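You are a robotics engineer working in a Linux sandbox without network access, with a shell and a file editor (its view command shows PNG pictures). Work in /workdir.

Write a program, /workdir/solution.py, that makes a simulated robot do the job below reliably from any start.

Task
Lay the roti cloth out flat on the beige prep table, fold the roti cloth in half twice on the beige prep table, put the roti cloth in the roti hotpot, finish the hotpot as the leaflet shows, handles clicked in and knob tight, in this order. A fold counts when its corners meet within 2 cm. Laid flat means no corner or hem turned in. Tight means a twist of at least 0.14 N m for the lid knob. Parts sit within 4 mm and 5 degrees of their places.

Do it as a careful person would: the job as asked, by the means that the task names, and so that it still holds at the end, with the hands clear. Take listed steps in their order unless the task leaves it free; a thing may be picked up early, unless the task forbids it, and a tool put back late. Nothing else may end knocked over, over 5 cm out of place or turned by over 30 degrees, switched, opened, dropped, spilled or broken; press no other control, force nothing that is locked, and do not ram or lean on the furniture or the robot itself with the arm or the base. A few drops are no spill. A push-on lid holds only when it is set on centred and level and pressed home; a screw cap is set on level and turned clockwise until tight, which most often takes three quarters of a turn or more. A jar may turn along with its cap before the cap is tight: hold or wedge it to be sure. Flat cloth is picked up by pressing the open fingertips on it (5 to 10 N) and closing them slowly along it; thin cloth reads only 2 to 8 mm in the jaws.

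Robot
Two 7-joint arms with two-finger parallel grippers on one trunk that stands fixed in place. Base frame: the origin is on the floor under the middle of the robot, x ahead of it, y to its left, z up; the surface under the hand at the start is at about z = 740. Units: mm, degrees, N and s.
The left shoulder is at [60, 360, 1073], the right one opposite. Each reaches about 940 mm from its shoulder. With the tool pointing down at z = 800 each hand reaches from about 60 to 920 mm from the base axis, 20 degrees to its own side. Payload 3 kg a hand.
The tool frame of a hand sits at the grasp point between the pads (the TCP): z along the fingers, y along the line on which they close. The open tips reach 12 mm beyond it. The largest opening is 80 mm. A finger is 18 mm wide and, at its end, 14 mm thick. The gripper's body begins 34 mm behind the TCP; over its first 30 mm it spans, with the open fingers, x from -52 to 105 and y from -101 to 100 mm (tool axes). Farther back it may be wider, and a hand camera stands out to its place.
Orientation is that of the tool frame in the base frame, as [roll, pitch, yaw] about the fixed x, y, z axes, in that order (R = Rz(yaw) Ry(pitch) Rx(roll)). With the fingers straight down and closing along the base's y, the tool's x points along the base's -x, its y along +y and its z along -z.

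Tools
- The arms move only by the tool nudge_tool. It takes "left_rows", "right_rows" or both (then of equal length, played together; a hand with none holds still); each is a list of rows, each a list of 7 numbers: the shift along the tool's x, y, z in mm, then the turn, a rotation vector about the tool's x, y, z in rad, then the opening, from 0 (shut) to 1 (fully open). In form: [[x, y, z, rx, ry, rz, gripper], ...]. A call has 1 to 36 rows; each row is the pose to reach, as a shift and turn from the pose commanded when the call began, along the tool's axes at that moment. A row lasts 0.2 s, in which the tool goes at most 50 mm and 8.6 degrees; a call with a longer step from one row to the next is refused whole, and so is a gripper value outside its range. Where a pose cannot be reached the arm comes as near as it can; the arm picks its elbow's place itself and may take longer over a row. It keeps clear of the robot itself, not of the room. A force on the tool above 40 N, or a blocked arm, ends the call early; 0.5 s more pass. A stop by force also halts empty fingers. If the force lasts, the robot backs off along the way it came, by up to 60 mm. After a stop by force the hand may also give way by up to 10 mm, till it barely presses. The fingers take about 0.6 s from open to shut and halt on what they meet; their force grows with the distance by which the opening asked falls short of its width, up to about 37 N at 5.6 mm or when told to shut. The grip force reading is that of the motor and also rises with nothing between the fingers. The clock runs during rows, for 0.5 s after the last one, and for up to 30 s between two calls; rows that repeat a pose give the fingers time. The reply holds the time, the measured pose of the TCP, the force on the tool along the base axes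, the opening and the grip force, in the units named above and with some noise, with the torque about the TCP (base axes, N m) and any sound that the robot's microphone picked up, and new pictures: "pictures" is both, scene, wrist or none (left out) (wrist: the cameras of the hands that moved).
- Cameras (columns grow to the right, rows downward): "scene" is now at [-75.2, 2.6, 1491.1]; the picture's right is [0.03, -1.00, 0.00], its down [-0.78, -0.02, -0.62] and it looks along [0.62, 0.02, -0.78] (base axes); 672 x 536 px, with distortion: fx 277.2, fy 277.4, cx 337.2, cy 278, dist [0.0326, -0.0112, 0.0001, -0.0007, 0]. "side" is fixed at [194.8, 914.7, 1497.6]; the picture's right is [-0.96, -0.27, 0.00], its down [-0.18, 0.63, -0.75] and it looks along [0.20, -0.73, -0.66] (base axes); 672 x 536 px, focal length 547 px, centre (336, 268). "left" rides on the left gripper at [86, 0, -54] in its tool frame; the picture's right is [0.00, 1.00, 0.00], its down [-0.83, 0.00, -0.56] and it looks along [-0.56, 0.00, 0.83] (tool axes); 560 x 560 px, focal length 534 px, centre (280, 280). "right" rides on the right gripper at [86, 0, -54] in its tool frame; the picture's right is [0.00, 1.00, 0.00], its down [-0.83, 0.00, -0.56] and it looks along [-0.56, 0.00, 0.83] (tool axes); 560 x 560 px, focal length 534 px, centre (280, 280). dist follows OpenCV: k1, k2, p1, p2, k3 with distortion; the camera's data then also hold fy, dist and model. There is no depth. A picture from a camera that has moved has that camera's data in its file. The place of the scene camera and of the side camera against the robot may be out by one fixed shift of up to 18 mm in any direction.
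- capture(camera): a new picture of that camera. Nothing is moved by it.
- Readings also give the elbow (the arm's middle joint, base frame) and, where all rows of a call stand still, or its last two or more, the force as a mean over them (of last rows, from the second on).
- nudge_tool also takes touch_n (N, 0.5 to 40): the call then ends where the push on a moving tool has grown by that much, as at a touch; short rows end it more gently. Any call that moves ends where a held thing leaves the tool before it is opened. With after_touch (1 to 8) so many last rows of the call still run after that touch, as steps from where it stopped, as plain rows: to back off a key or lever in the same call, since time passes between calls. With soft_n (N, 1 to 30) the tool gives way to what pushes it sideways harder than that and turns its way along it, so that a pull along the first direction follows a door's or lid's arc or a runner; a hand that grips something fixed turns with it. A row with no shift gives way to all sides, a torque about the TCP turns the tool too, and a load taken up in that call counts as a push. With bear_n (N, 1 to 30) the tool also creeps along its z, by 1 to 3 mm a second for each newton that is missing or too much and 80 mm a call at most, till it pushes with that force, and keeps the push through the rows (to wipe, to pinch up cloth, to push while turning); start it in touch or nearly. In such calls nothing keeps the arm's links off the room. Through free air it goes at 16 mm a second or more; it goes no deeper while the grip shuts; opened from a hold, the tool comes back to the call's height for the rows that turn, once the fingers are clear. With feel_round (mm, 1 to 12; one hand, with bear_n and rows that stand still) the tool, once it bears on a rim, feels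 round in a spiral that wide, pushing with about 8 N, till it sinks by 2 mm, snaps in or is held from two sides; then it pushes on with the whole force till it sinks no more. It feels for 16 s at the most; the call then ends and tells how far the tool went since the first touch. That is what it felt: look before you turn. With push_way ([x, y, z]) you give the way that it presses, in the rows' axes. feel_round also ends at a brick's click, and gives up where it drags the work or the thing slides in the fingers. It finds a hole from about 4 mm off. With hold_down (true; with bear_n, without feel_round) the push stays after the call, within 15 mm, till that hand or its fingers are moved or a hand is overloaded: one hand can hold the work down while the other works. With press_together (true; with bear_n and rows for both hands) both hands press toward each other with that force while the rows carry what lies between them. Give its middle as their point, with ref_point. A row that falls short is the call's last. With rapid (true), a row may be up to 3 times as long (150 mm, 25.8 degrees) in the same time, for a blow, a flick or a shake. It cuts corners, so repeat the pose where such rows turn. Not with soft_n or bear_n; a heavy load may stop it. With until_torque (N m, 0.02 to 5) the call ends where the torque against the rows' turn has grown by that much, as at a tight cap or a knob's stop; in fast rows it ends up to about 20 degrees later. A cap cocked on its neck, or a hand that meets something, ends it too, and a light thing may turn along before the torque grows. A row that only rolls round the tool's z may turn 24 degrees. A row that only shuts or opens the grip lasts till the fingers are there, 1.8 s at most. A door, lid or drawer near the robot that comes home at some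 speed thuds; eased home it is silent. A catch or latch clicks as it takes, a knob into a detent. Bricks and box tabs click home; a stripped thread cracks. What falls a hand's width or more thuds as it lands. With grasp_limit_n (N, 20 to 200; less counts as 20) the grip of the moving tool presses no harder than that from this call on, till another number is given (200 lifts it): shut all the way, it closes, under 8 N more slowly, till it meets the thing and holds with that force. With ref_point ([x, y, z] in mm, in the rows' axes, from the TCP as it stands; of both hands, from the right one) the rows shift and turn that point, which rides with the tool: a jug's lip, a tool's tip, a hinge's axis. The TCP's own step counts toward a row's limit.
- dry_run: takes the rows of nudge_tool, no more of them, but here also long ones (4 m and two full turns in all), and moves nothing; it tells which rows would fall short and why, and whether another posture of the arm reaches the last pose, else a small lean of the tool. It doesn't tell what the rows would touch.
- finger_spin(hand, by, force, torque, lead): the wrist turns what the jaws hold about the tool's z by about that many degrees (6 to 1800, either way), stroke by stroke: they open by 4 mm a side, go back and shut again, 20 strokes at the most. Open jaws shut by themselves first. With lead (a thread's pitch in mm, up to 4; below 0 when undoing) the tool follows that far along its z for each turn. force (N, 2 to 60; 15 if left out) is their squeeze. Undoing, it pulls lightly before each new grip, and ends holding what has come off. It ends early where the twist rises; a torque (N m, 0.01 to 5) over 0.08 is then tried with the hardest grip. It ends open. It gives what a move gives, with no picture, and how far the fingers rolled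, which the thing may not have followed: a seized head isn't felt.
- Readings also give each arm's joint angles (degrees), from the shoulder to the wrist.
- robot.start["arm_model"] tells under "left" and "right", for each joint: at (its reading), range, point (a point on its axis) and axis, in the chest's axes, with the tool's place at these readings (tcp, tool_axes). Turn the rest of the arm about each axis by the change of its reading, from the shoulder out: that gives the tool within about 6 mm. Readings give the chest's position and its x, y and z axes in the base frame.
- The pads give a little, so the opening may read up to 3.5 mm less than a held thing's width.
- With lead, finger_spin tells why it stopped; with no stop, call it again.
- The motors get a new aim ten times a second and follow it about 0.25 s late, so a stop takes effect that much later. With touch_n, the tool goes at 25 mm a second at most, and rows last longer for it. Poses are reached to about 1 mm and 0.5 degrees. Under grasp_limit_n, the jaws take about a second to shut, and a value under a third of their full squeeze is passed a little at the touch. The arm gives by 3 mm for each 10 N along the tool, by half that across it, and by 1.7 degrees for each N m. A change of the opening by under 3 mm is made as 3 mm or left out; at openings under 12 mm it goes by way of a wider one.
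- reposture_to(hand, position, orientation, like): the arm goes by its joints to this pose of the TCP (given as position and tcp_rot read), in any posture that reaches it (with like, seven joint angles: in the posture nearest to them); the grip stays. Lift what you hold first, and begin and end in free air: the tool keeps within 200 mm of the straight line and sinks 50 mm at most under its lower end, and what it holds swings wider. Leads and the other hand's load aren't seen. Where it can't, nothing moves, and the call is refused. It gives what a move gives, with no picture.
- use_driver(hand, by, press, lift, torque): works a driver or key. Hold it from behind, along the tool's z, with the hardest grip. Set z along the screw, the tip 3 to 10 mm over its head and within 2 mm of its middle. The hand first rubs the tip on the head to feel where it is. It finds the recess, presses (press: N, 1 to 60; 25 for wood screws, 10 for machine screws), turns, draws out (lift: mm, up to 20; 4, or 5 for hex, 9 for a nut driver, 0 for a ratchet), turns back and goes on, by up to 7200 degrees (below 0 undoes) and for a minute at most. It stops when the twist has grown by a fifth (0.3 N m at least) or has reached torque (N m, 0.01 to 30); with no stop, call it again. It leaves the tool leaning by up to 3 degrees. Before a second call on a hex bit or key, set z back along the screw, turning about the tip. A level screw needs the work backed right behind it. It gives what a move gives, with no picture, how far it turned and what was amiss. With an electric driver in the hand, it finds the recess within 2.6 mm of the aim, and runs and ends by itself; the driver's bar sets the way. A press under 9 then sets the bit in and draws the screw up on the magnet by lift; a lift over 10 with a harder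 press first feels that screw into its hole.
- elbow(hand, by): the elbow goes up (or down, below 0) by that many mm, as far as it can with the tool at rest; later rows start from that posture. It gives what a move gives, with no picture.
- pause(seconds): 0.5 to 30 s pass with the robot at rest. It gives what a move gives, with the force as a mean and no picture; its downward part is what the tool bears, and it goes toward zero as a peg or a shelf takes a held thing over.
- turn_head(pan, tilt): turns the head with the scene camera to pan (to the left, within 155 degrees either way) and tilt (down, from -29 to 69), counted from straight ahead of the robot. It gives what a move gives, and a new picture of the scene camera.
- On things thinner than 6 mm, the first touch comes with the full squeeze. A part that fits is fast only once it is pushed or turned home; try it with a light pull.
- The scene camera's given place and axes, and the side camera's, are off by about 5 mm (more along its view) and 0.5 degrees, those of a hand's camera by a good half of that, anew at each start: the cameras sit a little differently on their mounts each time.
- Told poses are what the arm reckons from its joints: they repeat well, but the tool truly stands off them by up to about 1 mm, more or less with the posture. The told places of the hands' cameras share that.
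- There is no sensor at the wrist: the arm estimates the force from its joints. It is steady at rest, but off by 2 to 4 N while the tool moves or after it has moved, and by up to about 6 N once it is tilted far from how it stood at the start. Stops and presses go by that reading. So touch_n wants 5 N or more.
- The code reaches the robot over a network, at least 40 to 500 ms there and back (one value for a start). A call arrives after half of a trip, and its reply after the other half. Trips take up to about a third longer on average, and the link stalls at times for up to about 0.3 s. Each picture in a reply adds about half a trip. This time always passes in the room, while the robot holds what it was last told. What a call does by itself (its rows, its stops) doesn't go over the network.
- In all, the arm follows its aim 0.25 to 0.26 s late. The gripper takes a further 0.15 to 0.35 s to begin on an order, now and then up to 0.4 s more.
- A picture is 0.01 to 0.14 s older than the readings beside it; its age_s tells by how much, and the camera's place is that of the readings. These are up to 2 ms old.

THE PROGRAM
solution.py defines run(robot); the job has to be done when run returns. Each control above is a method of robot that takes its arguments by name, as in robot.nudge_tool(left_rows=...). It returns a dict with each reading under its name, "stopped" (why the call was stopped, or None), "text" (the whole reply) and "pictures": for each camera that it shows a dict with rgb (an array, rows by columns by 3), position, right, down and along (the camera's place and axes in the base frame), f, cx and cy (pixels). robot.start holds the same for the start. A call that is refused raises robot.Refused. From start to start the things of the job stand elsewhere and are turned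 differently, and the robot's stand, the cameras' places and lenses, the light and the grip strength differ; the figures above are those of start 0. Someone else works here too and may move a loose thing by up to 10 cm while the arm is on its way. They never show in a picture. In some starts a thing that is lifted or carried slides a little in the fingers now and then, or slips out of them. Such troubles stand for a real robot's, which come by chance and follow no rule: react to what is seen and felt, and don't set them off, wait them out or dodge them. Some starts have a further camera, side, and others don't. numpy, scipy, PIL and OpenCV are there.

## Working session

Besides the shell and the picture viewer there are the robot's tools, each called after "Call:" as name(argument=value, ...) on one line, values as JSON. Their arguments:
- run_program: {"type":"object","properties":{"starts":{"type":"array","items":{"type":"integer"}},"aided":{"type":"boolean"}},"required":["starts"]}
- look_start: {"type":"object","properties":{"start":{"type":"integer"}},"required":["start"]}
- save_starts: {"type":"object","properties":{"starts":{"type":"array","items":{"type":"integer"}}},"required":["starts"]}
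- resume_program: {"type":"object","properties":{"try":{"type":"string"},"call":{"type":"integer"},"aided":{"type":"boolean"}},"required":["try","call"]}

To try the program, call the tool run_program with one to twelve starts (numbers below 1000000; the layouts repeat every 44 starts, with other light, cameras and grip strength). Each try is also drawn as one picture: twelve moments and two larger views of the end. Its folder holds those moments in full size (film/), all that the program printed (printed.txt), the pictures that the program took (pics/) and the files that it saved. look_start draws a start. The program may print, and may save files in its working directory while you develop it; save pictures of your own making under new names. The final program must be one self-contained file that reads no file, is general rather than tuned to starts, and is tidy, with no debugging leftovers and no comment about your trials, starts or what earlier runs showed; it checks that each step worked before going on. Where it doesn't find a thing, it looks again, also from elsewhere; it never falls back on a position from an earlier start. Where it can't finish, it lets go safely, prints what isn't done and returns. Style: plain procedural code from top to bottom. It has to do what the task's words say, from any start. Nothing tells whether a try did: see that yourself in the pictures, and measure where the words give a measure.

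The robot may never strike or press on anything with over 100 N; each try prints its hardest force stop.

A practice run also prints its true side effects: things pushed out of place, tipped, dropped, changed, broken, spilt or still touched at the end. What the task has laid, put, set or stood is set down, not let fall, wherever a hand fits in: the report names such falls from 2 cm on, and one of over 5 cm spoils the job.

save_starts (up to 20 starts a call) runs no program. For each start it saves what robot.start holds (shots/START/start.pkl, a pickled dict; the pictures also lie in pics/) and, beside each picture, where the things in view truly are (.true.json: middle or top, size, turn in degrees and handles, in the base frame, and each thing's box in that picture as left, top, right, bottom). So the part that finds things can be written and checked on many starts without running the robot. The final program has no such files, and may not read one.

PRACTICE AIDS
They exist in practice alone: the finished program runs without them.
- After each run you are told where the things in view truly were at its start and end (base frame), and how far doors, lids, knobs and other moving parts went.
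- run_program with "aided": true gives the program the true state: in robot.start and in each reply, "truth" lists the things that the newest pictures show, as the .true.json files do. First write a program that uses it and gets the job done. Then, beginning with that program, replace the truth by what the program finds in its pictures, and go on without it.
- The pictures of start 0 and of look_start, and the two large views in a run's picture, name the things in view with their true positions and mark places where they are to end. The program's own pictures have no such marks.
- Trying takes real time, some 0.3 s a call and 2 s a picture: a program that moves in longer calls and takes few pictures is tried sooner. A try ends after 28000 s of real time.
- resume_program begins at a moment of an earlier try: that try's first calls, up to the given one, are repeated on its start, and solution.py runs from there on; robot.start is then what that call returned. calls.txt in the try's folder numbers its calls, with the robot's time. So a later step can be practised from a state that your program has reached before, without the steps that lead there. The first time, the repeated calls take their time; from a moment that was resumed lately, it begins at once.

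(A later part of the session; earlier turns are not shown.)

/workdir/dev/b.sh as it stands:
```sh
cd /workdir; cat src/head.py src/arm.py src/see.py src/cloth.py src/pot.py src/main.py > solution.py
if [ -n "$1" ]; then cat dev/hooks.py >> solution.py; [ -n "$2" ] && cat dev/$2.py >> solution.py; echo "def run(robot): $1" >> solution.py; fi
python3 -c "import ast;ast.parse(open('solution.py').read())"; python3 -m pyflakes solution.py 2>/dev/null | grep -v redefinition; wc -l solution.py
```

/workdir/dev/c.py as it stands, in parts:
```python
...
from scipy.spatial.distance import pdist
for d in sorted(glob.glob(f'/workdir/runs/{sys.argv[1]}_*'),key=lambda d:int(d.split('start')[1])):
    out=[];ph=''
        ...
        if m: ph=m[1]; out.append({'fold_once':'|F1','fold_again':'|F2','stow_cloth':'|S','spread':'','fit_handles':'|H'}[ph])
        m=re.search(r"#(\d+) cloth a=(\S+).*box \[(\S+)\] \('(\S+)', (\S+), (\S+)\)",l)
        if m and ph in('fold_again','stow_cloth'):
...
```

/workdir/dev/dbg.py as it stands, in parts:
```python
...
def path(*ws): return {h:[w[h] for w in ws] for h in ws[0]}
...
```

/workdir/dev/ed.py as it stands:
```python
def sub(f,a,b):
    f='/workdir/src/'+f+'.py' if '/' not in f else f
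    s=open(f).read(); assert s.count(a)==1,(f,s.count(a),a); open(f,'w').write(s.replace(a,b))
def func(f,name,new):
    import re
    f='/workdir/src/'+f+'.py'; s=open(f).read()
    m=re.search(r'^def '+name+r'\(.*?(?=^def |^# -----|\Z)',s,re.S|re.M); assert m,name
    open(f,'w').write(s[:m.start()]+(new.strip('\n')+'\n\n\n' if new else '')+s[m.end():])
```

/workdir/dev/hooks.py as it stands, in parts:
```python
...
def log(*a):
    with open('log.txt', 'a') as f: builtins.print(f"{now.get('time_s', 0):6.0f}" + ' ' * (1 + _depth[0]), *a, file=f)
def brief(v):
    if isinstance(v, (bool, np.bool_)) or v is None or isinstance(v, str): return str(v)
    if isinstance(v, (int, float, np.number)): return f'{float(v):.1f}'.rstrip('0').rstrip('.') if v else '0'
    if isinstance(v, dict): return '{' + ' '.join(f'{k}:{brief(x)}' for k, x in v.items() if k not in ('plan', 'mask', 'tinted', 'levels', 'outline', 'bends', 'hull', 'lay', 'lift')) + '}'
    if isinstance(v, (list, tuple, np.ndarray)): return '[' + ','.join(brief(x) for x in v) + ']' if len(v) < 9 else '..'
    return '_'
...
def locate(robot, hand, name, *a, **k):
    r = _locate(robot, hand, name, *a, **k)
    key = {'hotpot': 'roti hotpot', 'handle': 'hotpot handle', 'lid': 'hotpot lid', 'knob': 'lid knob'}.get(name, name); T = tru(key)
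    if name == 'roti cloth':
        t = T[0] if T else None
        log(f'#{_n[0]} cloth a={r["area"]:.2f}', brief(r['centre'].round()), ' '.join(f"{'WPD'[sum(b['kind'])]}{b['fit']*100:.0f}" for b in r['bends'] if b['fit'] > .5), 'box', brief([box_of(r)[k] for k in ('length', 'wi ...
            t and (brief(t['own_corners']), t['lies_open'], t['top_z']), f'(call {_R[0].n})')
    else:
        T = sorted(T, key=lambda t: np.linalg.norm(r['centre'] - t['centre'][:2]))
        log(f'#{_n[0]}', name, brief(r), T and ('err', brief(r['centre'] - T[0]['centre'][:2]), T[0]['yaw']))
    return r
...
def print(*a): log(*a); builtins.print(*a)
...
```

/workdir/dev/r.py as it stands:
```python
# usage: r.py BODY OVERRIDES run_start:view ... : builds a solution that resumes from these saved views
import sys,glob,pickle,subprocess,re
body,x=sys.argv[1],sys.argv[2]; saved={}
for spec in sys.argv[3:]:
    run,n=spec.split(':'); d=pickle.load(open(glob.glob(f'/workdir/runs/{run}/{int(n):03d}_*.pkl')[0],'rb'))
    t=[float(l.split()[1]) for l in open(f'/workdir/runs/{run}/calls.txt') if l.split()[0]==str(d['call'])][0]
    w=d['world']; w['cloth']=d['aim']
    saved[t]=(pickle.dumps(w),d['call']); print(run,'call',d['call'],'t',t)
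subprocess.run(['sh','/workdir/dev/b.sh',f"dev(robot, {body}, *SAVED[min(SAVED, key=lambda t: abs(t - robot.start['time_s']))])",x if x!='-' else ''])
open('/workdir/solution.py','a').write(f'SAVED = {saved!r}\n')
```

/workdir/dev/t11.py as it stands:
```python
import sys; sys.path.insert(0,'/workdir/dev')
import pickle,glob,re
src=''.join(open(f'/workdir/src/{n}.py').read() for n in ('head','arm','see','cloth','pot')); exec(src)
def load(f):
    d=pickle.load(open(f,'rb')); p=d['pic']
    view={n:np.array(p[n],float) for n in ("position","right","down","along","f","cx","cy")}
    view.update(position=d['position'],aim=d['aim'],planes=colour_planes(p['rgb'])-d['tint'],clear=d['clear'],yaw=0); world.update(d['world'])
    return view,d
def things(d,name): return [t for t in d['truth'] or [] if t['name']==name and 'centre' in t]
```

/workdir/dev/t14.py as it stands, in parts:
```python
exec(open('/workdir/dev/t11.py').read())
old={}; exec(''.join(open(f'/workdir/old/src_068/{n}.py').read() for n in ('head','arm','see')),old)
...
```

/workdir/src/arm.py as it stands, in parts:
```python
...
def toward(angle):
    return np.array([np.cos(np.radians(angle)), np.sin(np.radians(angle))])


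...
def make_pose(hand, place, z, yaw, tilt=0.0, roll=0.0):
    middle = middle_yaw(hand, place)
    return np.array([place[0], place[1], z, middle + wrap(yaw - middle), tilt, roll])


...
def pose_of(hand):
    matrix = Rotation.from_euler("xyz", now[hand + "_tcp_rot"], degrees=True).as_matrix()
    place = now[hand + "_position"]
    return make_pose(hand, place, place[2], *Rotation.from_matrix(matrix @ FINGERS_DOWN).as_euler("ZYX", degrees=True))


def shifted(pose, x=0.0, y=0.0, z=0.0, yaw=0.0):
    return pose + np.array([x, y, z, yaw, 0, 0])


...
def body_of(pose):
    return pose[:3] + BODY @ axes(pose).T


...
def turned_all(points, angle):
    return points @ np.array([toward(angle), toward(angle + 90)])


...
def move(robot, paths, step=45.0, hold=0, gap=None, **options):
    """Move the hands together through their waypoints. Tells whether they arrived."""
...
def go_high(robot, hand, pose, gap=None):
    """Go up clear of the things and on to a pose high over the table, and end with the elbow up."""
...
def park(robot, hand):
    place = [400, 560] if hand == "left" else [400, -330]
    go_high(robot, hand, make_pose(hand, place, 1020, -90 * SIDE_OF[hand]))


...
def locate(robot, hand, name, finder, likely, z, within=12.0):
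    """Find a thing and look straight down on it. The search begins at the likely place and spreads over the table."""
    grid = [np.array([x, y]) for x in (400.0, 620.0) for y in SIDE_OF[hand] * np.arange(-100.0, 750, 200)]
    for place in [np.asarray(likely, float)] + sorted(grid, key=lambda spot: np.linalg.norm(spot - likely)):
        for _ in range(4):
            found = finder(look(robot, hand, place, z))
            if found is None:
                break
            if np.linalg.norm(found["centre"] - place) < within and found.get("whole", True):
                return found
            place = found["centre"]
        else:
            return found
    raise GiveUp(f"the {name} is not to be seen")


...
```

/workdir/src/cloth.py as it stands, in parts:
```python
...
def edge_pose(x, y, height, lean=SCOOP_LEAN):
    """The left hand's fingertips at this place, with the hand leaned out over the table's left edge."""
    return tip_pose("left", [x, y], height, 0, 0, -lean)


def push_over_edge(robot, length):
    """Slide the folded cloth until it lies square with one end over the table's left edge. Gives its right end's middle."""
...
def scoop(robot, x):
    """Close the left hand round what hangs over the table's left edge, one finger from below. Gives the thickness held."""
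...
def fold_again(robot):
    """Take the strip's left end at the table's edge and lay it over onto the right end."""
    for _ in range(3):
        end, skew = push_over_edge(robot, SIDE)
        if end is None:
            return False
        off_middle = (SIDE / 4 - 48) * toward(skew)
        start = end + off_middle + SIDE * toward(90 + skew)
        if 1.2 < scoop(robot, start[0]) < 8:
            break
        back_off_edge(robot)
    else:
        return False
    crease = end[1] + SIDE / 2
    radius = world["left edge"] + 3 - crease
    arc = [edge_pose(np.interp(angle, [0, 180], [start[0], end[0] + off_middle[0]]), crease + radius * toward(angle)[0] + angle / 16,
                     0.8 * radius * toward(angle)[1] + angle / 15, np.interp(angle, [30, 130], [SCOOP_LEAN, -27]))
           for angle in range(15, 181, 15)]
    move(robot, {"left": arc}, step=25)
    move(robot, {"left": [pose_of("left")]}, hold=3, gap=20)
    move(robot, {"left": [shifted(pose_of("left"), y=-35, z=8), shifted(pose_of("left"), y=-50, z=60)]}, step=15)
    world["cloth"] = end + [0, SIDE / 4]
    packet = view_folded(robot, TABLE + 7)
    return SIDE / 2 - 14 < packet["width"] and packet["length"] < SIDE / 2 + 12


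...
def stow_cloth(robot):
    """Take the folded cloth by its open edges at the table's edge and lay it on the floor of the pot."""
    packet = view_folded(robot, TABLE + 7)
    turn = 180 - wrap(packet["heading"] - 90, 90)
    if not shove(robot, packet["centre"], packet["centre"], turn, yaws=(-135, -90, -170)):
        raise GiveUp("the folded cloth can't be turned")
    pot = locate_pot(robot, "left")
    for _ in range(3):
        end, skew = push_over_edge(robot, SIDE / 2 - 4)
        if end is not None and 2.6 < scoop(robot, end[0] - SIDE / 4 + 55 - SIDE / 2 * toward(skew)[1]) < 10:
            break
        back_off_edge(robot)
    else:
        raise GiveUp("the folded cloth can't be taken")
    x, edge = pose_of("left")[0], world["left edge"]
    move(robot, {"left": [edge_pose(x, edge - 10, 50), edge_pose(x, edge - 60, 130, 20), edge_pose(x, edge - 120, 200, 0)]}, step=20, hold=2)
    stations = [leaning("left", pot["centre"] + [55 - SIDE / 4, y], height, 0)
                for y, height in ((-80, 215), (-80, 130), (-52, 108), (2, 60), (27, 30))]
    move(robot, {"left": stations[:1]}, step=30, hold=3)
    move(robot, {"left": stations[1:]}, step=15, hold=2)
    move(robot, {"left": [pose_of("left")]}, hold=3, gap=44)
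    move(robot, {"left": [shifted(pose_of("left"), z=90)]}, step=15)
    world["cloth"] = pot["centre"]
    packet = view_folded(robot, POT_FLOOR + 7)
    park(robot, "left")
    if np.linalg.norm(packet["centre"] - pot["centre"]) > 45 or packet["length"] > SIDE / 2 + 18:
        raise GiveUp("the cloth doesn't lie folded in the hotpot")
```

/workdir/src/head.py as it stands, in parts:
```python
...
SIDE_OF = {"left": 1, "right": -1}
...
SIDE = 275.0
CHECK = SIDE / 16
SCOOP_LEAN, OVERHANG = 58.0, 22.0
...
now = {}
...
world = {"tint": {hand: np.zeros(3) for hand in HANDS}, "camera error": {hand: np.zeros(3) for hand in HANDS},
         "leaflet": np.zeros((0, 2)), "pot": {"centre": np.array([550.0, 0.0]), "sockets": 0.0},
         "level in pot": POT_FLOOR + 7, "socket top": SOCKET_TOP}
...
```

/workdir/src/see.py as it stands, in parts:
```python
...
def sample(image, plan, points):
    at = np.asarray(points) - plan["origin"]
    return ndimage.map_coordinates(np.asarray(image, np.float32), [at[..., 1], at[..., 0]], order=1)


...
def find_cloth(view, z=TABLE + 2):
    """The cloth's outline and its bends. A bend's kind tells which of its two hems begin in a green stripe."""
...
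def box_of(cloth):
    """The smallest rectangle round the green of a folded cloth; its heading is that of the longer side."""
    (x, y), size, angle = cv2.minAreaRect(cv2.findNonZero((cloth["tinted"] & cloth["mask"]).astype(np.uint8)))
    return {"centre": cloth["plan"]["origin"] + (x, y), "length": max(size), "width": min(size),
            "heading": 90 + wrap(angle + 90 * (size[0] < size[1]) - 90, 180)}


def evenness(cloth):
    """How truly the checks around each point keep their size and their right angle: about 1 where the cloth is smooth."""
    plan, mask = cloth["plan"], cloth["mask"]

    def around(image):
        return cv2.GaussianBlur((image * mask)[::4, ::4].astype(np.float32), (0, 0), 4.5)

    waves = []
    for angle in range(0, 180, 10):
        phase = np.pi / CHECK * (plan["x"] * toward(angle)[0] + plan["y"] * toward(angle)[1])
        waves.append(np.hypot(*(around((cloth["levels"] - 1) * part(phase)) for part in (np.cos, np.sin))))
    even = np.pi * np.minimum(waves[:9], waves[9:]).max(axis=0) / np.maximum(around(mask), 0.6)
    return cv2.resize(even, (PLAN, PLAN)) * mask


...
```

```bash
cd /workdir; for s in 3 5 29; do sed -n '/fold_again/,/stow_cloth/p' runs/070_start$s/log.txt | cut -c1-210; done; sed -n '/stow_cloth/,$p' runs/070_start2/log.txt | cut -c1-230;  grep -E '^ *(7[3-9]) ' runs/070_start3/calls.txt | cut -c1-200; python3 dev/seq.py x 4 130 1.5 070_start3:17,18,21,23 2>&1 | tail -1; cat dev/seq.py
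```

```text
   203  fold_again (call 65)
   203   push_over_edge 275 (call 65)
   205    #16 cloth a=0.51 [493,349] W89 P100 D99 P94 box [278.7,139.6,89.8] ('[[555,484,741],[560,490,741],[561,212,741],[555,211,741]]', 0.53, 753.0) (call 67)
   216    slide [494,424,-90] [493,628,-90] gap 80 True 
   218    #17 cloth a=0.49 [493,545] W77 P97 box [272,139.5,89.7] ('[[555,679,726],[560,690,730],[561,417,741],[556,414,741]]', 0.53, 751.0) (call 73)
   218    -> [[492.5,414.1],-0.3] gaps 80.1 50.2
   218   scoop 514.5 (call 73)
   228    -> 2.6 gaps 2.6 50.2
   228   !! stopped in row 21 (left hand): the force on the tool passed its limit at 40 N (the readings are from after the stop); the commanded pose is now the measured one (call 76)
   243   #18 cloth a=0.25 [495,457] P70 D84 W77 P88 box [139.4,137.7,87] ('[[555,402,747],[555,382,742],[560,390,741],[556,387,741]]', 0.27, 775.0) (call 80)
   243   -> True gaps 80.1 50.2
   243  stow_cloth (call 80)
   161  fold_again (call 57)
   161   push_over_edge 275 (call 57)
   163    #17 cloth a=0.50 [453,347] P86 W100 P100 D97 box [278,138,90] ('[[516,207,741],[515,481,741],[520,487,741],[517,214,742]]', 0.51, 755.0) (call 59)
   174    slide [453,421,-90] [453,629,-90] gap 80 True 
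   177    #18 cloth a=0.48 [452,549] P85 P66 D100 box [270.5,138,90.5] ('[[516,415,741],[515,688,733],[520,693,732],[518,423,742]]', 0.51, 754.0) (call 65)
   177    -> [[453,417],0.5] gaps 79.4 50.0
   177   scoop 471.6 (call 65)
   187    -> 2.4 gaps 2.4 50.0
   187   !! stopped in row 21 (left hand): the force on the tool passed its limit at 40 N (the readings are from after the stop); the commanded pose is now the measured one (call 68)
   203   #19 cloth a=0.25 [453,461] P68 D95 P100 W89 box [138.6,136.4,178.2] ('[[517,389,741],[519,396,744],[519,388,743],[515,395,742]]', 0.27, 753.0) (call 72)
   203   -> True gaps 80.1 50.0
   203  stow_cloth (call 72)
   185  fold_again (call 71)
   185   push_over_edge 275 (call 71)
   186    #19 cloth a=0.50 [452,211] P100 W100 P100 D100 box [279,137.9,90.2] ('[[514,71,741],[517,347,741],[520,349,741],[518,74,743]]', 0.53, 755.0) (call 73)
   197    slide [452,285,-90] [453,531,-90] gap 80 True 
   199    #20 cloth a=0.47 [452,449] P98 D51 D98 box [269.3,138.2,89.8] ('[[515,315,741],[519,590,731],[522,591,732],[519,319,743]]', 0.51, 754.0) (call 79)
   199    -> [[451.8,316.5],-0.2] gaps 80.0 49.6
   199   scoop 473.7 (call 79)
   208    -> 2.5 gaps 2.5 49.6
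   208   !! stopped in row 21 (left hand): the force on the tool passed its limit at 40 N (the readings are from after the stop); the commanded pose is now the measured one (call 82)
   222   #21 cloth a=0.25 [452,359] P100 D94 P100 W100 box [137.2,136.7,178.8] ('[[516,289,741],[517,290,743],[516,287,743],[517,291,741]]', 0.27, 754.0) (call 86)
   222   -> True gaps 80.0 49.6
   222  stow_cloth (call 86)
   245  stow_cloth (call 89)
   247   #23 cloth a=0.25 [449,400] P100 W96 P100 D100 box [139.1,135.9,179.4] ('[[515,331,742],[518,332,742],[512,332,741],[512,335,743]]', 0.27, 754.0) (call 91)
   260   slide [450,399,-135] [450,399,46] gap 80 True 
   271   reposture left [136.5,-36.9,-74,116.8,-59,49.7,-137.7] [63,-6.5,-13.7,121.3,-8.9,31,-168.2]
   274   #24 hotpot {centre:[497.4,-133.6] sockets:105.8 radius:127.3} ('err', '[-0.6,-0.6]', -164.0)
   274   push_over_edge 133.5 (call 99)
   279    #25 cloth a=0.25 [449,396] P100 D100 P100 W98 box [138.5,137.3,178.5] ('[[385,467,742],[384,467,742],[389,466,741],[389,464,743]]', 0.27, 755.0) (call 101)
   288    slide [450,399,-90] [448,578,-88] gap 80 True 
   291    #26 cloth a=0.24 [448,572] P98 D97 W82 box [139,134,0] ('[[383,643,734],[381,642,733],[386,641,731],[386,640,736]]', 0.27, 755.0) (call 107)
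   291    -> [[448.5,506.9],0] gaps 79.8 50.2
   291   scoop 434.8 (call 107)
   300    -> 3.4 gaps 3.4 50.2
   311   !! stopped in row 3 (left hand): the force on the tool passed its limit at 40 N (the readings are from after the stop); the commanded pose is now the measured one (call 112)
   316   !! stopped in row 5 (right hand): the force on the tool passed its limit at 40 N (the readings are from after the stop); the commanded pose is now the measured one (call 115)
   326   #27 cloth a=0.19 [503,-193] D71 D93 box [148.6,131.5,22.1] ('[[450,-244,796],[421,-163,753],[427,-178,761],[469,-251,799]]', 0.23, 806.0) (call 117)
   332  Stopped: the cloth doesn't lie folded in the hotpot. Not done: put the cloth in the hotpot, click the handles in, put the lid on, screw the knob tight.
   337  END cpu 12 {left:[-2.9,1.2,2.5] right:[0,0,0]}
73 218.6 s capture
74 225.5 s nudge_tool
75 228.4 s nudge_tool
76 233.7 s nudge_tool
77 235.6 s nudge_tool
78 238.0 s nudge_tool
79 243.3 s nudge_tool
IndexError: list index out of range
# usage: seq.py RUN COLS HALF SCALE [pattern] [starts...] : cloth views of a batch, one row a start
exec(open('/workdir/dev/ts.py').read().split("if __name__")[0])
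import re
run,cols,half,s=sys.argv[1],int(sys.argv[2]),int(sys.argv[3]),float(sys.argv[4]); ims=[]
for spec in sys.argv[5:] or [d.split('start')[1] for d in sorted(glob.glob(f'/workdir/runs/{run}_start*'))]:
    st,_,rng=spec.partition(':'); d=(glob.glob(f"/workdir/runs/{run}_start{st}") or glob.glob(f"/workdir/runs/{st}_start*"))[0]
    ns=[int(n) for n in re.findall(r'#(\d+) cloth',open(d+'/log.txt').read())]
    if rng: ns=eval(f'ns[{rng}]') if ':' in rng else [int(n) for n in rng.split(',')]
    row=[]
    for n in ns:
        f=glob.glob(f'{d}/{n:03d}_*.pkl')[0]; dd,v=load(f); t=tr(dd,'roti cloth')
        row.append(draw(v,find_cloth(v),f'{st}#{n}',t[0] if t else None,half,s,marks=dd['world']['leaflet']))
    while len(row)%cols and not rng: row.append(np.zeros_like(row[0]))
    ims+=row
grid(ims,cols)
```

```bash
cd /workdir; cat > dev/x7.py <<'E'
def arc_test(robot):
    end, skew = push_over_edge(robot, SIDE)
    off_middle = (SIDE / 4 - 48) * toward(skew); start = end + off_middle + SIDE * toward(90 + skew)
    scoop(robot, start[0]); crease = end[1] + SIDE / 2; radius = world["left edge"] + 3 - crease
    arc = [edge_pose(np.interp(angle, [0, 180], [start[0], end[0] + off_middle[0]]), crease + radius * toward(angle)[0] + angle / 16,
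                     0.8 * radius * toward(angle)[1] + angle / 15, np.interp(angle, [30, 130], [SCOOP_LEAN, -27])) for angle in list(range(15, 166, 15)) + [170, 174, 177, 180]]
    move(robot, {"left": arc[:9]}, step=25)
    for p in arc[9:]:
        move(robot, {"left": [p]}, step=25, hold=2); log(brief(p), brief(pose_of('left')), brief(now['left_ft_force']), now['left_torque'], brief(body_of(pose_of('left'))[:, 2].min()), brief(now['left_joint angles']))
    now.update(robot.capture(camera='scene')); cv2.imwrite('s.png', now['pictures']['scene']['rgb'][..., ::-1])
    try: now.update(robot.capture(camera='side')); cv2.imwrite('t.png', now['pictures']['side']['rgb'][..., ::-1])
    except robot.Refused: pass
E
python3 dev/r.py arc_test x7 070_start3:17; python3 dev/seq.py x 4 110 1.6 070_start3:18,21,23 070_start22:41,42 070_start2:27 2>&1 | tail -1; sed -i 's/d=(glob.glob(f"\/workdir\/runs\/{run}_start{st}") or/d=(glob.glob(f"\/workdir\/runs\/{run}_start{st}") or glob.glob(f"\/workdir\/runs\/{st}") or/' dev/seq.py;  python3 dev/seq.py x 3 110 1.6 070_start3:18,21,23 070_start22:41,42 070_start2:27
```

```text
1304 solution.py
070_start3 call 73 t 218.6
IndexError: list index out of range
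```

Call:
resume_program(try="070_start3", call=73, aided=true)

```text
start 3: the program ran to its end; ended at 243 s after 13 calls; force stops 0; side effects: roti cloth is still touched; picture: runs/071_start3/film.png
truly, at the start (base frame, mm): roti cloth middle [624.0, 142.0, 755.0], its own corners [[542.0, 174.0, 741.0], [634.0, 204.0, 741.0], [758.0, 170.0, 747.0], [700.0, 97.0, 756.0]], 26% lying open; beige prep table top [795.0, -130.0, 740.0], turned -90.0 degrees; roti hotpot top [611.0, -30.0, 752.0], turned -100.0 degrees; roti hotpot middle [611.0, -30.0, 775.0], turned -100.0 degrees; hotpot lid middle [685.0, -647.0, 758.0], turned -152.0 degrees; lid knob middle [508.0, -288.0, 758.0], turned -99.0 degrees; hotpot handle middle [556.0, -296.0, 778.0], turned -99.0 degrees; hotpot handle middle [619.0, -306.0, 778.0], turned -99.0 degrees; handle tray middle [568.0, -298.0, 750.0], turned -99.0 degrees
truly, at the end (base frame, mm): roti cloth middle [495.0, 482.0, 744.0], its own corners [[555.0, 435.0, 764.0], [556.0, 421.0, 766.0], [558.0, 416.0, 741.0], [556.0, 416.0, 741.0]], 27% lying open; beige prep table top [795.0, -130.0, 740.0], turned -90.0 degrees; roti hotpot top [611.0, -30.0, 752.0], turned -100.0 degrees; roti hotpot middle [611.0, -30.0, 775.0], turned -100.0 degrees; hotpot lid middle [685.0, -647.0, 758.0], turned -152.0 degrees; lid knob middle [508.0, -288.0, 758.0], turned -99.0 degrees; hotpot handle middle [556.0, -296.0, 778.0], turned -99.0 degrees; hotpot handle middle [619.0, -306.0, 778.0], turned -99.0 degrees; handle tray middle [568.0, -298.0, 750.0], turned -99.0 degrees
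```

View /workdir/dev/v.png

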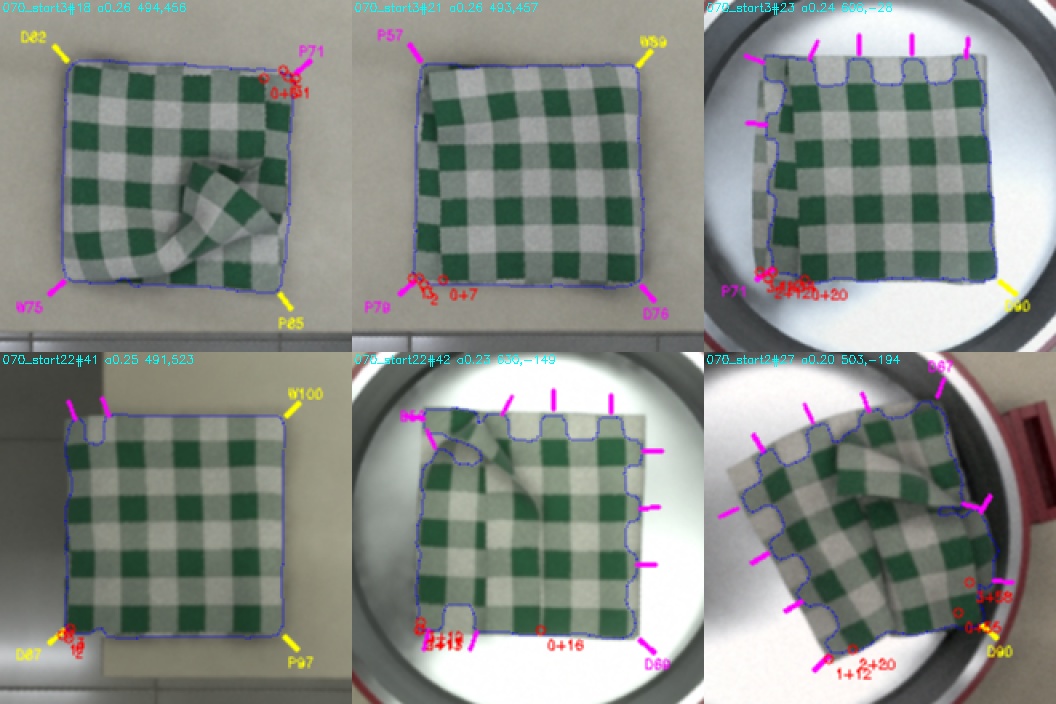

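```bash
cd /workdir; cut -c1-220 runs/071_start3/log.txt; ls runs/071_start3; sed -n '/stow_cloth/,/fit_handles/p' runs/070_start22/log.txt | cut -c1-200;  grep -h -A1 scoop runs/070_*/log.txt | grep -- '->' | awk '{printf "%s ",$3}'; sed -n '108,117p' runs/070_start2/calls.txt
```

```text
   219  push_over_edge 275 (call 73)
   220   #1 cloth a=0.49 [493,546] W81 P99 box [272,139,90] ('[[555,679,726],[560,690,730],[561,417,741],[556,414,741]]', 0.53, 751.0) (call 75)
   220   -> [[493.3,414.4],0] gaps 80.1 50.2
   220  scoop 514 (call 75)
   230   -> 2.6 gaps 2.6 50.2
   236  [514,452.2,808.5,0,0,27] [513.5,451.8,807.8,0.1,-0.2,27.1] [0.1,-1.3,0.9] [0.2, -0.04, 0.11] 792 [49.5,29.8,-51.7,144.7,-14.4,16.9,15.6]
   237  [514,441.2,786.5,-0,0,27] [513.7,441.5,786.5,-0.3,0.3,27] [-0.8,-2.7,-0.3] [0.24, -0.15, 0.08] 770.8 [47.2,32.7,-47.5,143.6,-12.8,15.5,16.2]
   238  [514,439.3,778.6,-0,0,27] [514.6,439.5,778.6,0.2,-0.2,27] [0.3,-2.2,1.4] [0.08, -0.12, 0.17] 763 [46.4,34.1,-46.3,143.2,-12,14.4,17]
   240  [514,438.4,772.3,0,0,27] [513.7,438.2,772.3,0.2,-0.2,27] [0.4,-1,0.8] [0.08, -0.11, 0.13] 756.7 [45.9,35,-45.4,143.1,-11.7,13.7,17.2]
   241  [514,438.1,767.5,0,0,27] [514.8,438.1,767.8,-0.3,0.3,26.9] [0,-1.1,0.4] [0.12, -0.14, 0.0] 752.3 [44.9,35.6,-44.4,142.5,-11.6,13.7,16.7]
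   242  [514,438.1,762.7,0,0,27] [513.4,438.2,763,0.1,0,27.2] [-0.8,-1.3,3] [0.04, -0.23, 0.04] 747.1 [44.8,36.6,-44,142.5,-11.3,12.9,17.4]
   242  END cpu 2 {left:[2.2,-5.6,2.7] right:[0,0,0]}
001_locate.pkl
calls.txt
film
film.png
log.txt
pics
printed.txt
s.png
solution.py
t.png
   348  stow_cloth (call 138)
   350   #38 cloth a=0.25 [493,348] D98 P98 W100 P100 box [137.1,135.3,179.1] ('[[556,281,749],[558,276,743],[561,279,741],[555,279,741]]', 0.27, 754.0) (call 140)
   364   slide [494,347,-135] [494,347,46] gap 80 True 
   374   reposture left [160.5,-50.2,-90,91.5,-71.4,61.5,-139.7] [32.3,13.4,11.6,96.5,-10,36.6,-168.2]
   379   #39 hotpot {centre:[631.6,-156.8] sockets:172 radius:127.4} ('err', '[0.6,0.2]', -98.0)
   379   push_over_edge 133.5 (call 148)
   384    #40 cloth a=0.25 [494,346] W100 P100 D97 P99 box [137.5,136.8,87.7] ('[[430,413,749],[428,417,744],[426,415,741],[432,415,741]]', 0.26, 754.0) (call 150)
   395    slide [494,349,-90] [491,529,-88] gap 80 True 
   397    #41 cloth a=0.24 [491,524] W100 D88 P99 box [137,135,0] ('[[425,591,743],[424,595,738],[422,591,735],[428,590,732]]', 0.27, 754.0) (call 156)
   397    -> [[492.1,458.1],0] gaps 80.0 49.9
   397   scoop 478.3 (call 156)
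   408    -> 3.5 gaps 3.5 49.9
   436   reposture left [-9.2,28.8,60,100,-47.3,36.6,-145.4] [16.1,18,28.7,102.6,-22.3,28.5,-159.6]
   438   #42 cloth a=0.20 [629,-150] D62 D76 box [134.9,134.2,177.5] ('[[566,-157,757],[567,-82,758],[566,-81,754],[571,-82,753]]', 0.26, 788.0) (call 166)
   444  fit_handles (call 167)
2.2 3.4 2.7 3.4 2.9 3.5 2.5 3.7 2.6 3.9 2.3 3.1 2.4 3.5 2.5 3.4 108 297.4 s nudge_tool
109 300.3 s nudge_tool
110 304.4 s nudge_tool
111 310.7 s nudge_tool
112 311.9 s nudge_tool
113 314.0 s nudge_tool
114 316.3 s nudge_tool
115 318.6 s nudge_tool
116 325.9 s nudge_tool
117 326.1 s capture
```

```bash
cd /workdir; sed -n '/fold_once/,/fold_again/p' runs/070_start22/log.txt | grep -v 'locate' | cut -c1-175 | sed 's/(call.*//'; python3 dev/seq.py x 4 170 0.9 '070_start22:2:10'
```

```text
    35  fold_once 
    35   spread 
    38    #8 cloth a=0.29 [598,44] P97 W84 P53 box [229.6,126.6,168.8] ('[[505,70,741],[585,113,741],[705,95,748],[571,-25,745]]', 0.31, 790.0) 
    53    slide [634,46,-90] [596,414,-90] gap 80 True 
    57    #9 cloth a=0.43 [562,375] W77 W75 P99 box [222.2,202.9,114.7] ('[[487,408,741],[541,486,741],[652,467,752],[551,241,741]]', 0.44, 785.0) 
    76    slide [563,287,-80] [583,195,-90] gap 28 True 
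    86    #13 cloth a=0.92 [600,345] W100 P100 D100 P84 box [282.9,266,123.7] ('[[428,380,746],[627,536,741],[778,315,741],[568,153,741]]', 0.94, 758.0) 
   110    slide [723,329,-4] [589,208,-90] gap 52 True 
   120    #17 cloth a=0.94 [599,352] W72 P100 D100 P100 box [281.4,271.2,126.9] ('[[622,544,743],[779,330,741],[577,154,741],[420,373,741]]', 0.96, 751.0) 
   142    slide [628,352,10] [591,298,-90] gap 80 True 
   152    #21 cloth a=0.97 [595,332] D100 P100 W100 P100 box [275.5,275.3,29.2] ('[[783,284,743],[543,152,741],[408,389,741],[648,510,741]]', 0.98, 753.0) 
   169    slide [590,300,-100] [597,306,-90] gap 80 True 
   179    #25 cloth a=0.97 [597,340] D100 P100 W100 P97 box [277.4,273.7,129.1] ('[[789,320,743],[574,152,741],[404,364,741],[619,525,741]]', 0.99, 750.0) 
   179    -> [[570.7,154.2],[789.5,320.1],[620,524.6],[406.2,365.4]] gaps 80.0 80.0
   179   square_up 
   190    slide [601,281,-90] [567,233,-129] gap 80 True 
   190    -> True gaps 80.0 80.0
   190   spread 
   196    #27 cloth a=0.96 [595,283] D100 P100 W100 P99 box [277.4,274.3,96.8] ('[[744,161,743],[470,145,741],[437,391,741],[707,433,741]]', 0.97, 758.0) 
   218    slide [623,270,-10] [588,293,-90] gap 80 True 
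   222    #28 cloth a=0.99 [594,327] P100 W100 P100 D100 box [276.3,276,17.5] ('[[503,155,744],[428,419,741],[680,502,741],[764,243,741]]', 1.0, 750.0) 
   242    slide [623,318,-20] [597,310,-90] gap 80 True 
   246    reposture left [-44.7,-32.1,50.5,143.6,7.5,30.2,-147.2] [-11.6,-21.7,17.9,143,-25.8,32.8,-123.3]
   255    #32 cloth a=0.99 [594,345] W100 P100 D100 P100 box [277.4,276.6,39.1] ('[[403,366,744],[615,537,741],[787,332,741],[578,154,741]]', 1.0, 749.0) 
   255    -> [[578.2,155.2],[785.9,331.5],[617.8,535.2],[402.6,367.5]] gaps 80.0 80.0
   255   square_up 
   266    slide [601,288,-90] [567,234,-130] gap 80 True 
   266    -> True gaps 80.0 80.0
   266   spread 
   269    #33 cloth a=0.99 [595,285] W100 P100 D99 P100 box [277,274.9,93.6] ('[[453,414,744],[721,431,741],[742,158,741],[467,143,741]]', 1.0, 749.0) 
   269    -> [[467.7,143.6],[740.9,157.7],[722.6,428.2],[453.1,416.9]] gaps 80.0 80.0
   269   pinch {right:[603.1,170.6,755,93.5,0,0] left:[589.1,402.6,755,-86.5,0,0]} 
   282    -> True gaps 2.0 2.0
   290   let_cloth_go 
   303   #34 cloth a=0.50 [493,222] W100 P100 D96 P100 box [279,138,90] ('[[555,360,741],[560,360,741],[563,84,742],[555,85,741]]', 0.53, 754.0) 
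   303   -> True gaps 79.5 49.9
   303  fold_again 
```

View /workdir/dev/v.png

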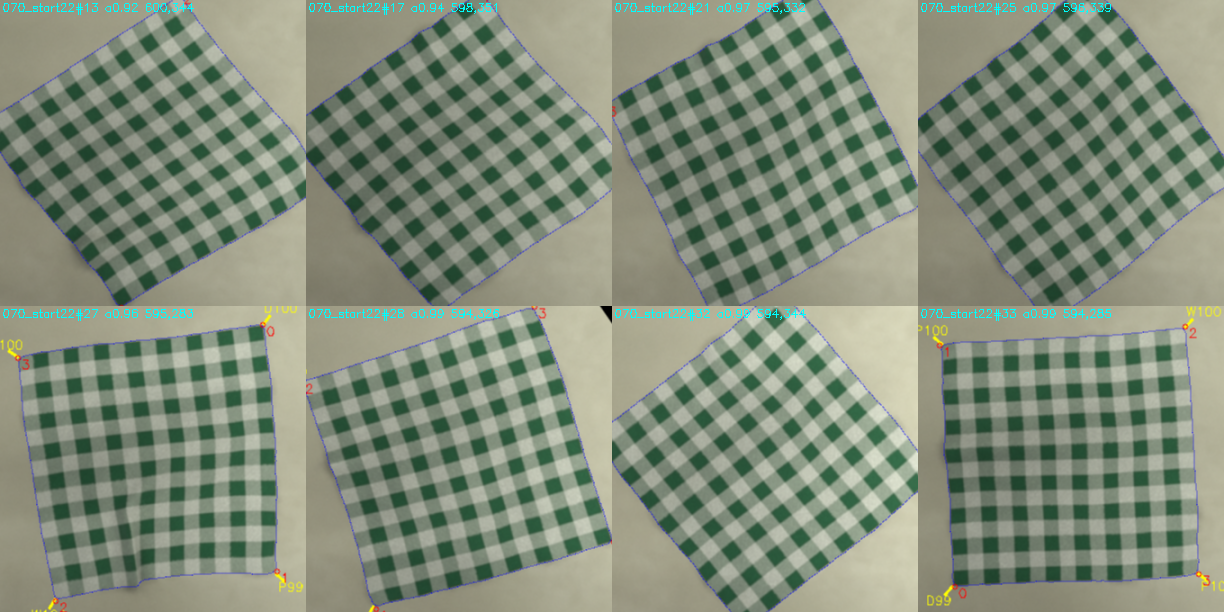

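```bash
cd /workdir; cat > dev/t15.py <<'E'
exec(open('/workdir/dev/t11.py').read())
from scipy.spatial.distance import pdist
def pattern(cloth, box, nu, nv):
    """agreement of the cells with one even grid of checks"""
    cells = np.stack(np.meshgrid(np.arange(nu) - (nu - 1) / 2, np.arange(nv) - (nv - 1) / 2, indexing='ij'), -1)
    u, v = np.meshgrid(np.arange(nu), np.arange(nv), indexing='ij'); best = (0,)
    for du, dv, da in itertools.product(range(-8, 9, 2), range(-8, 9, 2), (-2, 0, 2)):
        seen = sample(cloth['levels'], cloth['plan'], box['centre'] + turned_all(CHECK * cells + [du, dv], box['heading'] + da))
        for a, b in itertools.product((0, 1), repeat=2):
            ok = np.abs(seen - (u + a) % 2 - (v + b) % 2) < 0.5
            best = max(best, (ok.sum(), -abs(du) - abs(dv), du, dv))
    return nu * nv - best[0], best[2:]
for d_ in sorted(glob.glob(f'runs/{sys.argv[1]}_*')):
    s = open(d_ + '/log.txt').read(); out = []
    for m in re.finditer(r'#(\d+) cloth a=(\S+)', s[s.rindex('spread'):]):
        v, d = load(glob.glob(f'{d_}/{int(m[1]):03d}_*.pkl')[0]); t = things(d, 'roti cloth')[0]; c = np.array(t['own_corners']); D = np.sort(pdist(c))
        if float(m[2]) > 0.6: continue
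        inpot = np.linalg.norm(t['centre'][:2] - world['pot']['centre']) < 100
        cl = find_cloth(v, 759 if inpot else 747); b = box_of(cl)
        out.append(f"#{m[1]}{'P' * int(inpot)} {D[1] if D[-1] > 200 else D[-1]:.0f}mm {pattern(cl, b, 16 if D[-1] > 200 else 8, 8)}".replace(', ', ','))
    print(d_[-7:], ' | '.join(out))
E
python3 dev/t15.py 070 | sed 's/np.int64//g'
```

```text
start11 #14 9mm ((0),(0,0)) | #15 9mm ((0),(0,0)) | #16 9mm ((0),(0,0)) | #17 8mm ((0),(0,0)) | #18 8mm ((0),(0,0)) | #20 7mm ((0),(0,0)) | #21 8mm ((0),(0,0)) | #22P 11mm ((0),(2,-2))
_start2 #9 119mm ((72),(2,0)) | #10 140mm ((63),(0,6)) | #11 165mm ((51),(2,-8)) | #13 170mm ((59),(6,0)) | #19 10mm ((0),(0,0)) | #20 10mm ((0),(0,0)) | #21 9mm ((0),(0,0)) | #22 7mm ((0),(0,0)) | #23 7mm ((0),(0,0)) | #25 6mm ((0),(0,0)) | #26 6mm ((0),(0,0)) | #27P 110mm ((16),(4,-8))
start22 #34 8mm ((0),(0,0)) | #35 8mm ((0),(0,0)) | #36 7mm ((2),(0,2)) | #37 10mm ((0),(0,0)) | #38 10mm ((0),(0,0)) | #40 9mm ((0),(0,0)) | #41 11mm ((0),(0,0)) | #42P 76mm ((16),(8,6))
start29 #9 121mm ((69),(-6,6)) | #10 129mm ((73),(0,-4)) | #11 192mm ((65),(-4,8)) | #18 5mm ((0),(0,0)) | #19 5mm ((0),(0,0)) | #20 6mm ((0),(0,0)) | #21 5mm ((0),(0,0)) | #22 5mm ((0),(0,0)) | #24 3mm ((0),(0,0)) | #25 12mm ((0),(0,0)) | #26P 6mm ((0),(0,0))
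_start3 #15 8mm ((0),(0,0)) | #16 8mm ((0),(0,0)) | #17 13mm ((0),(0,0)) | #18 21mm ((9),(8,0)) | #19 21mm ((8),(8,0)) | #21 20mm ((0),(-6,0)) | #22 21mm ((0),(-6,0)) | #23P 30mm ((5),(0,0))
_start4 #9 120mm ((61),(6,-4)) | #11 136mm ((70),(0,8)) | #12 211mm ((57),(0,8)) | #14 11mm ((0),(0,0)) | #15 11mm ((0),(0,0)) | #16 10mm ((0),(0,0)) | #17 6mm ((0),(0,0)) | #18 6mm ((0),(0,0)) | #20 7mm ((0),(0,0)) | #21 9mm ((0),(0,0)) | #22P 11mm ((0),(2,0))
_start5 #9 162mm ((69),(0,0)) | #16 8mm ((0),(0,0)) | #17 8mm ((0),(0,0)) | #18 8mm ((0),(0,0)) | #19 8mm ((0),(0,0)) | #20 8mm ((0),(0,0)) | #22 9mm ((0),(0,0)) | #23 12mm ((0),(0,0)) | #24P 13mm ((1),(0,0))
_start7 #12 8mm ((0),(0,0)) | #13 8mm ((0),(0,0)) | #14 8mm ((0),(0,0)) | #15 10mm ((0),(0,0)) | #16 10mm ((0),(0,0)) | #18 9mm ((0),(0,0)) | #19 11mm ((0),(0,0)) | #20P 9mm ((0),(0,-2))
```

```bash
cd /workdir; python3 - <<'E'
import sys; sys.path.insert(0,'/workdir/dev')
from ed import *
sub('arm','''    place = [400, 560] if hand == "left" else [400, -330]
    go_high(robot, hand, make_pose(hand, place, 1020, -90 * SIDE_OF[hand]))''','''    go_high(robot, hand, make_pose(hand, [400, 560 * SIDE_OF[hand]], 1020, -90 * SIDE_OF[hand]))''')
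sub('arm','''< within and found.get("whole", True):''','''< (within if found.get("whole", True) else 20):''')
sub('see','''def evenness(cloth):''','''def lies_true(cloth, box):
    """Whether the checks of a folded cloth's top layer run evenly from edge to edge of its box."""
    u, v = np.meshgrid(*(np.arange(2 * count) for count in (16 if box["length"] > 200 else 8, 8)))
    points = turned_all(CHECK / 2 * np.dstack([u - u.mean(), v - v.mean()]), box["heading"])
    seen = sample(cloth["levels"], cloth["plan"], box["centre"] + points)
    return max(np.mean(np.abs(seen - (u // 2 + odd_u) % 2 - (v // 2 + odd_v) % 2) < 0.5)
               for odd_u, odd_v in itertools.product((0, 1), repeat=2))


def evenness(cloth):''')
sub('cloth','[SCOOP_LEAN, -27]','[SCOOP_LEAN, -23]')
sub('cloth','''    move(robot, {"left": arc}, step=25)
''','''    move(robot, {"left": arc[:-2]}, step=25)
    move(robot, {"left": arc[-2:]}, step=10)
''')
sub('cloth','''    move(robot, {"left": [pose_of("left")]}, hold=3, gap=44)
    move(robot, {"left": [shifted(pose_of("left"), z=90)]}, step=15)
''','''    move(robot, {"left": [pose_of("left")]}, hold=3, gap=20)
    move(robot, {"left": [shifted(pose_of("left"), y=42), shifted(pose_of("left"), y=42, z=90)]}, step=12)
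''')
E
cat > dev/t15.py <<'E'
exec(open('/workdir/dev/t11.py').read())
from scipy.spatial.distance import pdist
for d_ in sorted(glob.glob(f'runs/{sys.argv[1]}_*')):
    s = open(d_ + '/log.txt').read(); out = []
    for m in re.finditer(r'#(\d+) cloth a=(\S+)', s[s.rindex('let_cloth_go'):]):
        v, d = load(glob.glob(f'{d_}/{int(m[1]):03d}_*.pkl')[0]); t = things(d, 'roti cloth')[0]; c = np.array(t['own_corners']); D = np.sort(pdist(c))
        inpot = np.linalg.norm(t['centre'][:2] - world['pot']['centre']) < 100
        cl = find_cloth(v, 759 if inpot else 747); b = box_of(cl)
        out.append(f"#{m[1]}{'P' * int(inpot)} {D[1] if D[-1] > 200 else D[-1]:.0f}mm {lies_true(cl, b):.2f}")
    print(d_[-7:], ' | '.join(out))
E
python3 dev/t15.py 070
```

```text
start11 #14 9mm 0.99 | #15 9mm 0.99 | #16 9mm 0.98 | #17 8mm 0.88 | #18 8mm 0.74 | #20 7mm 0.88 | #21 8mm 0.88 | #22P 11mm 0.53
_start2 #19 10mm 0.99 | #20 10mm 1.00 | #21 9mm 1.00 | #22 7mm 0.94 | #23 7mm 0.94 | #25 6mm 0.98 | #26 6mm 0.97 | #27P 110mm 0.42
start22 #34 8mm 1.00 | #35 8mm 1.00 | #36 7mm 0.56 | #37 10mm 0.84 | #38 10mm 0.92 | #40 9mm 0.94 | #41 11mm 0.98 | #42P 76mm 0.44
start29 #18 5mm 1.00 | #19 5mm 1.00 | #20 6mm 0.64 | #21 5mm 1.00 | #22 5mm 0.99 | #24 3mm 0.92 | #25 12mm 0.92 | #26P 6mm 0.94
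_start3 #15 8mm 1.00 | #16 8mm 1.00 | #17 13mm 0.67 | #18 21mm 0.48 | #19 21mm 0.49 | #21 20mm 0.64 | #22 21mm 0.51 | #23P 30mm 0.84
_start4 #14 11mm 1.00 | #15 11mm 1.00 | #16 10mm 1.00 | #17 6mm 0.98 | #18 6mm 0.98 | #20 7mm 0.95 | #21 9mm 0.99 | #22P 11mm 0.51
_start5 #16 8mm 0.98 | #17 8mm 0.99 | #18 8mm 0.70 | #19 8mm 0.80 | #20 8mm 0.80 | #22 9mm 0.77 | #23 12mm 0.82 | #24P 13mm 0.68
_start7 #12 8mm 0.99 | #13 8mm 0.98 | #14 8mm 0.98 | #15 10mm 0.80 | #16 10mm 0.73 | #18 9mm 0.75 | #19 11mm 0.86 | #20P 9mm 0.57
```

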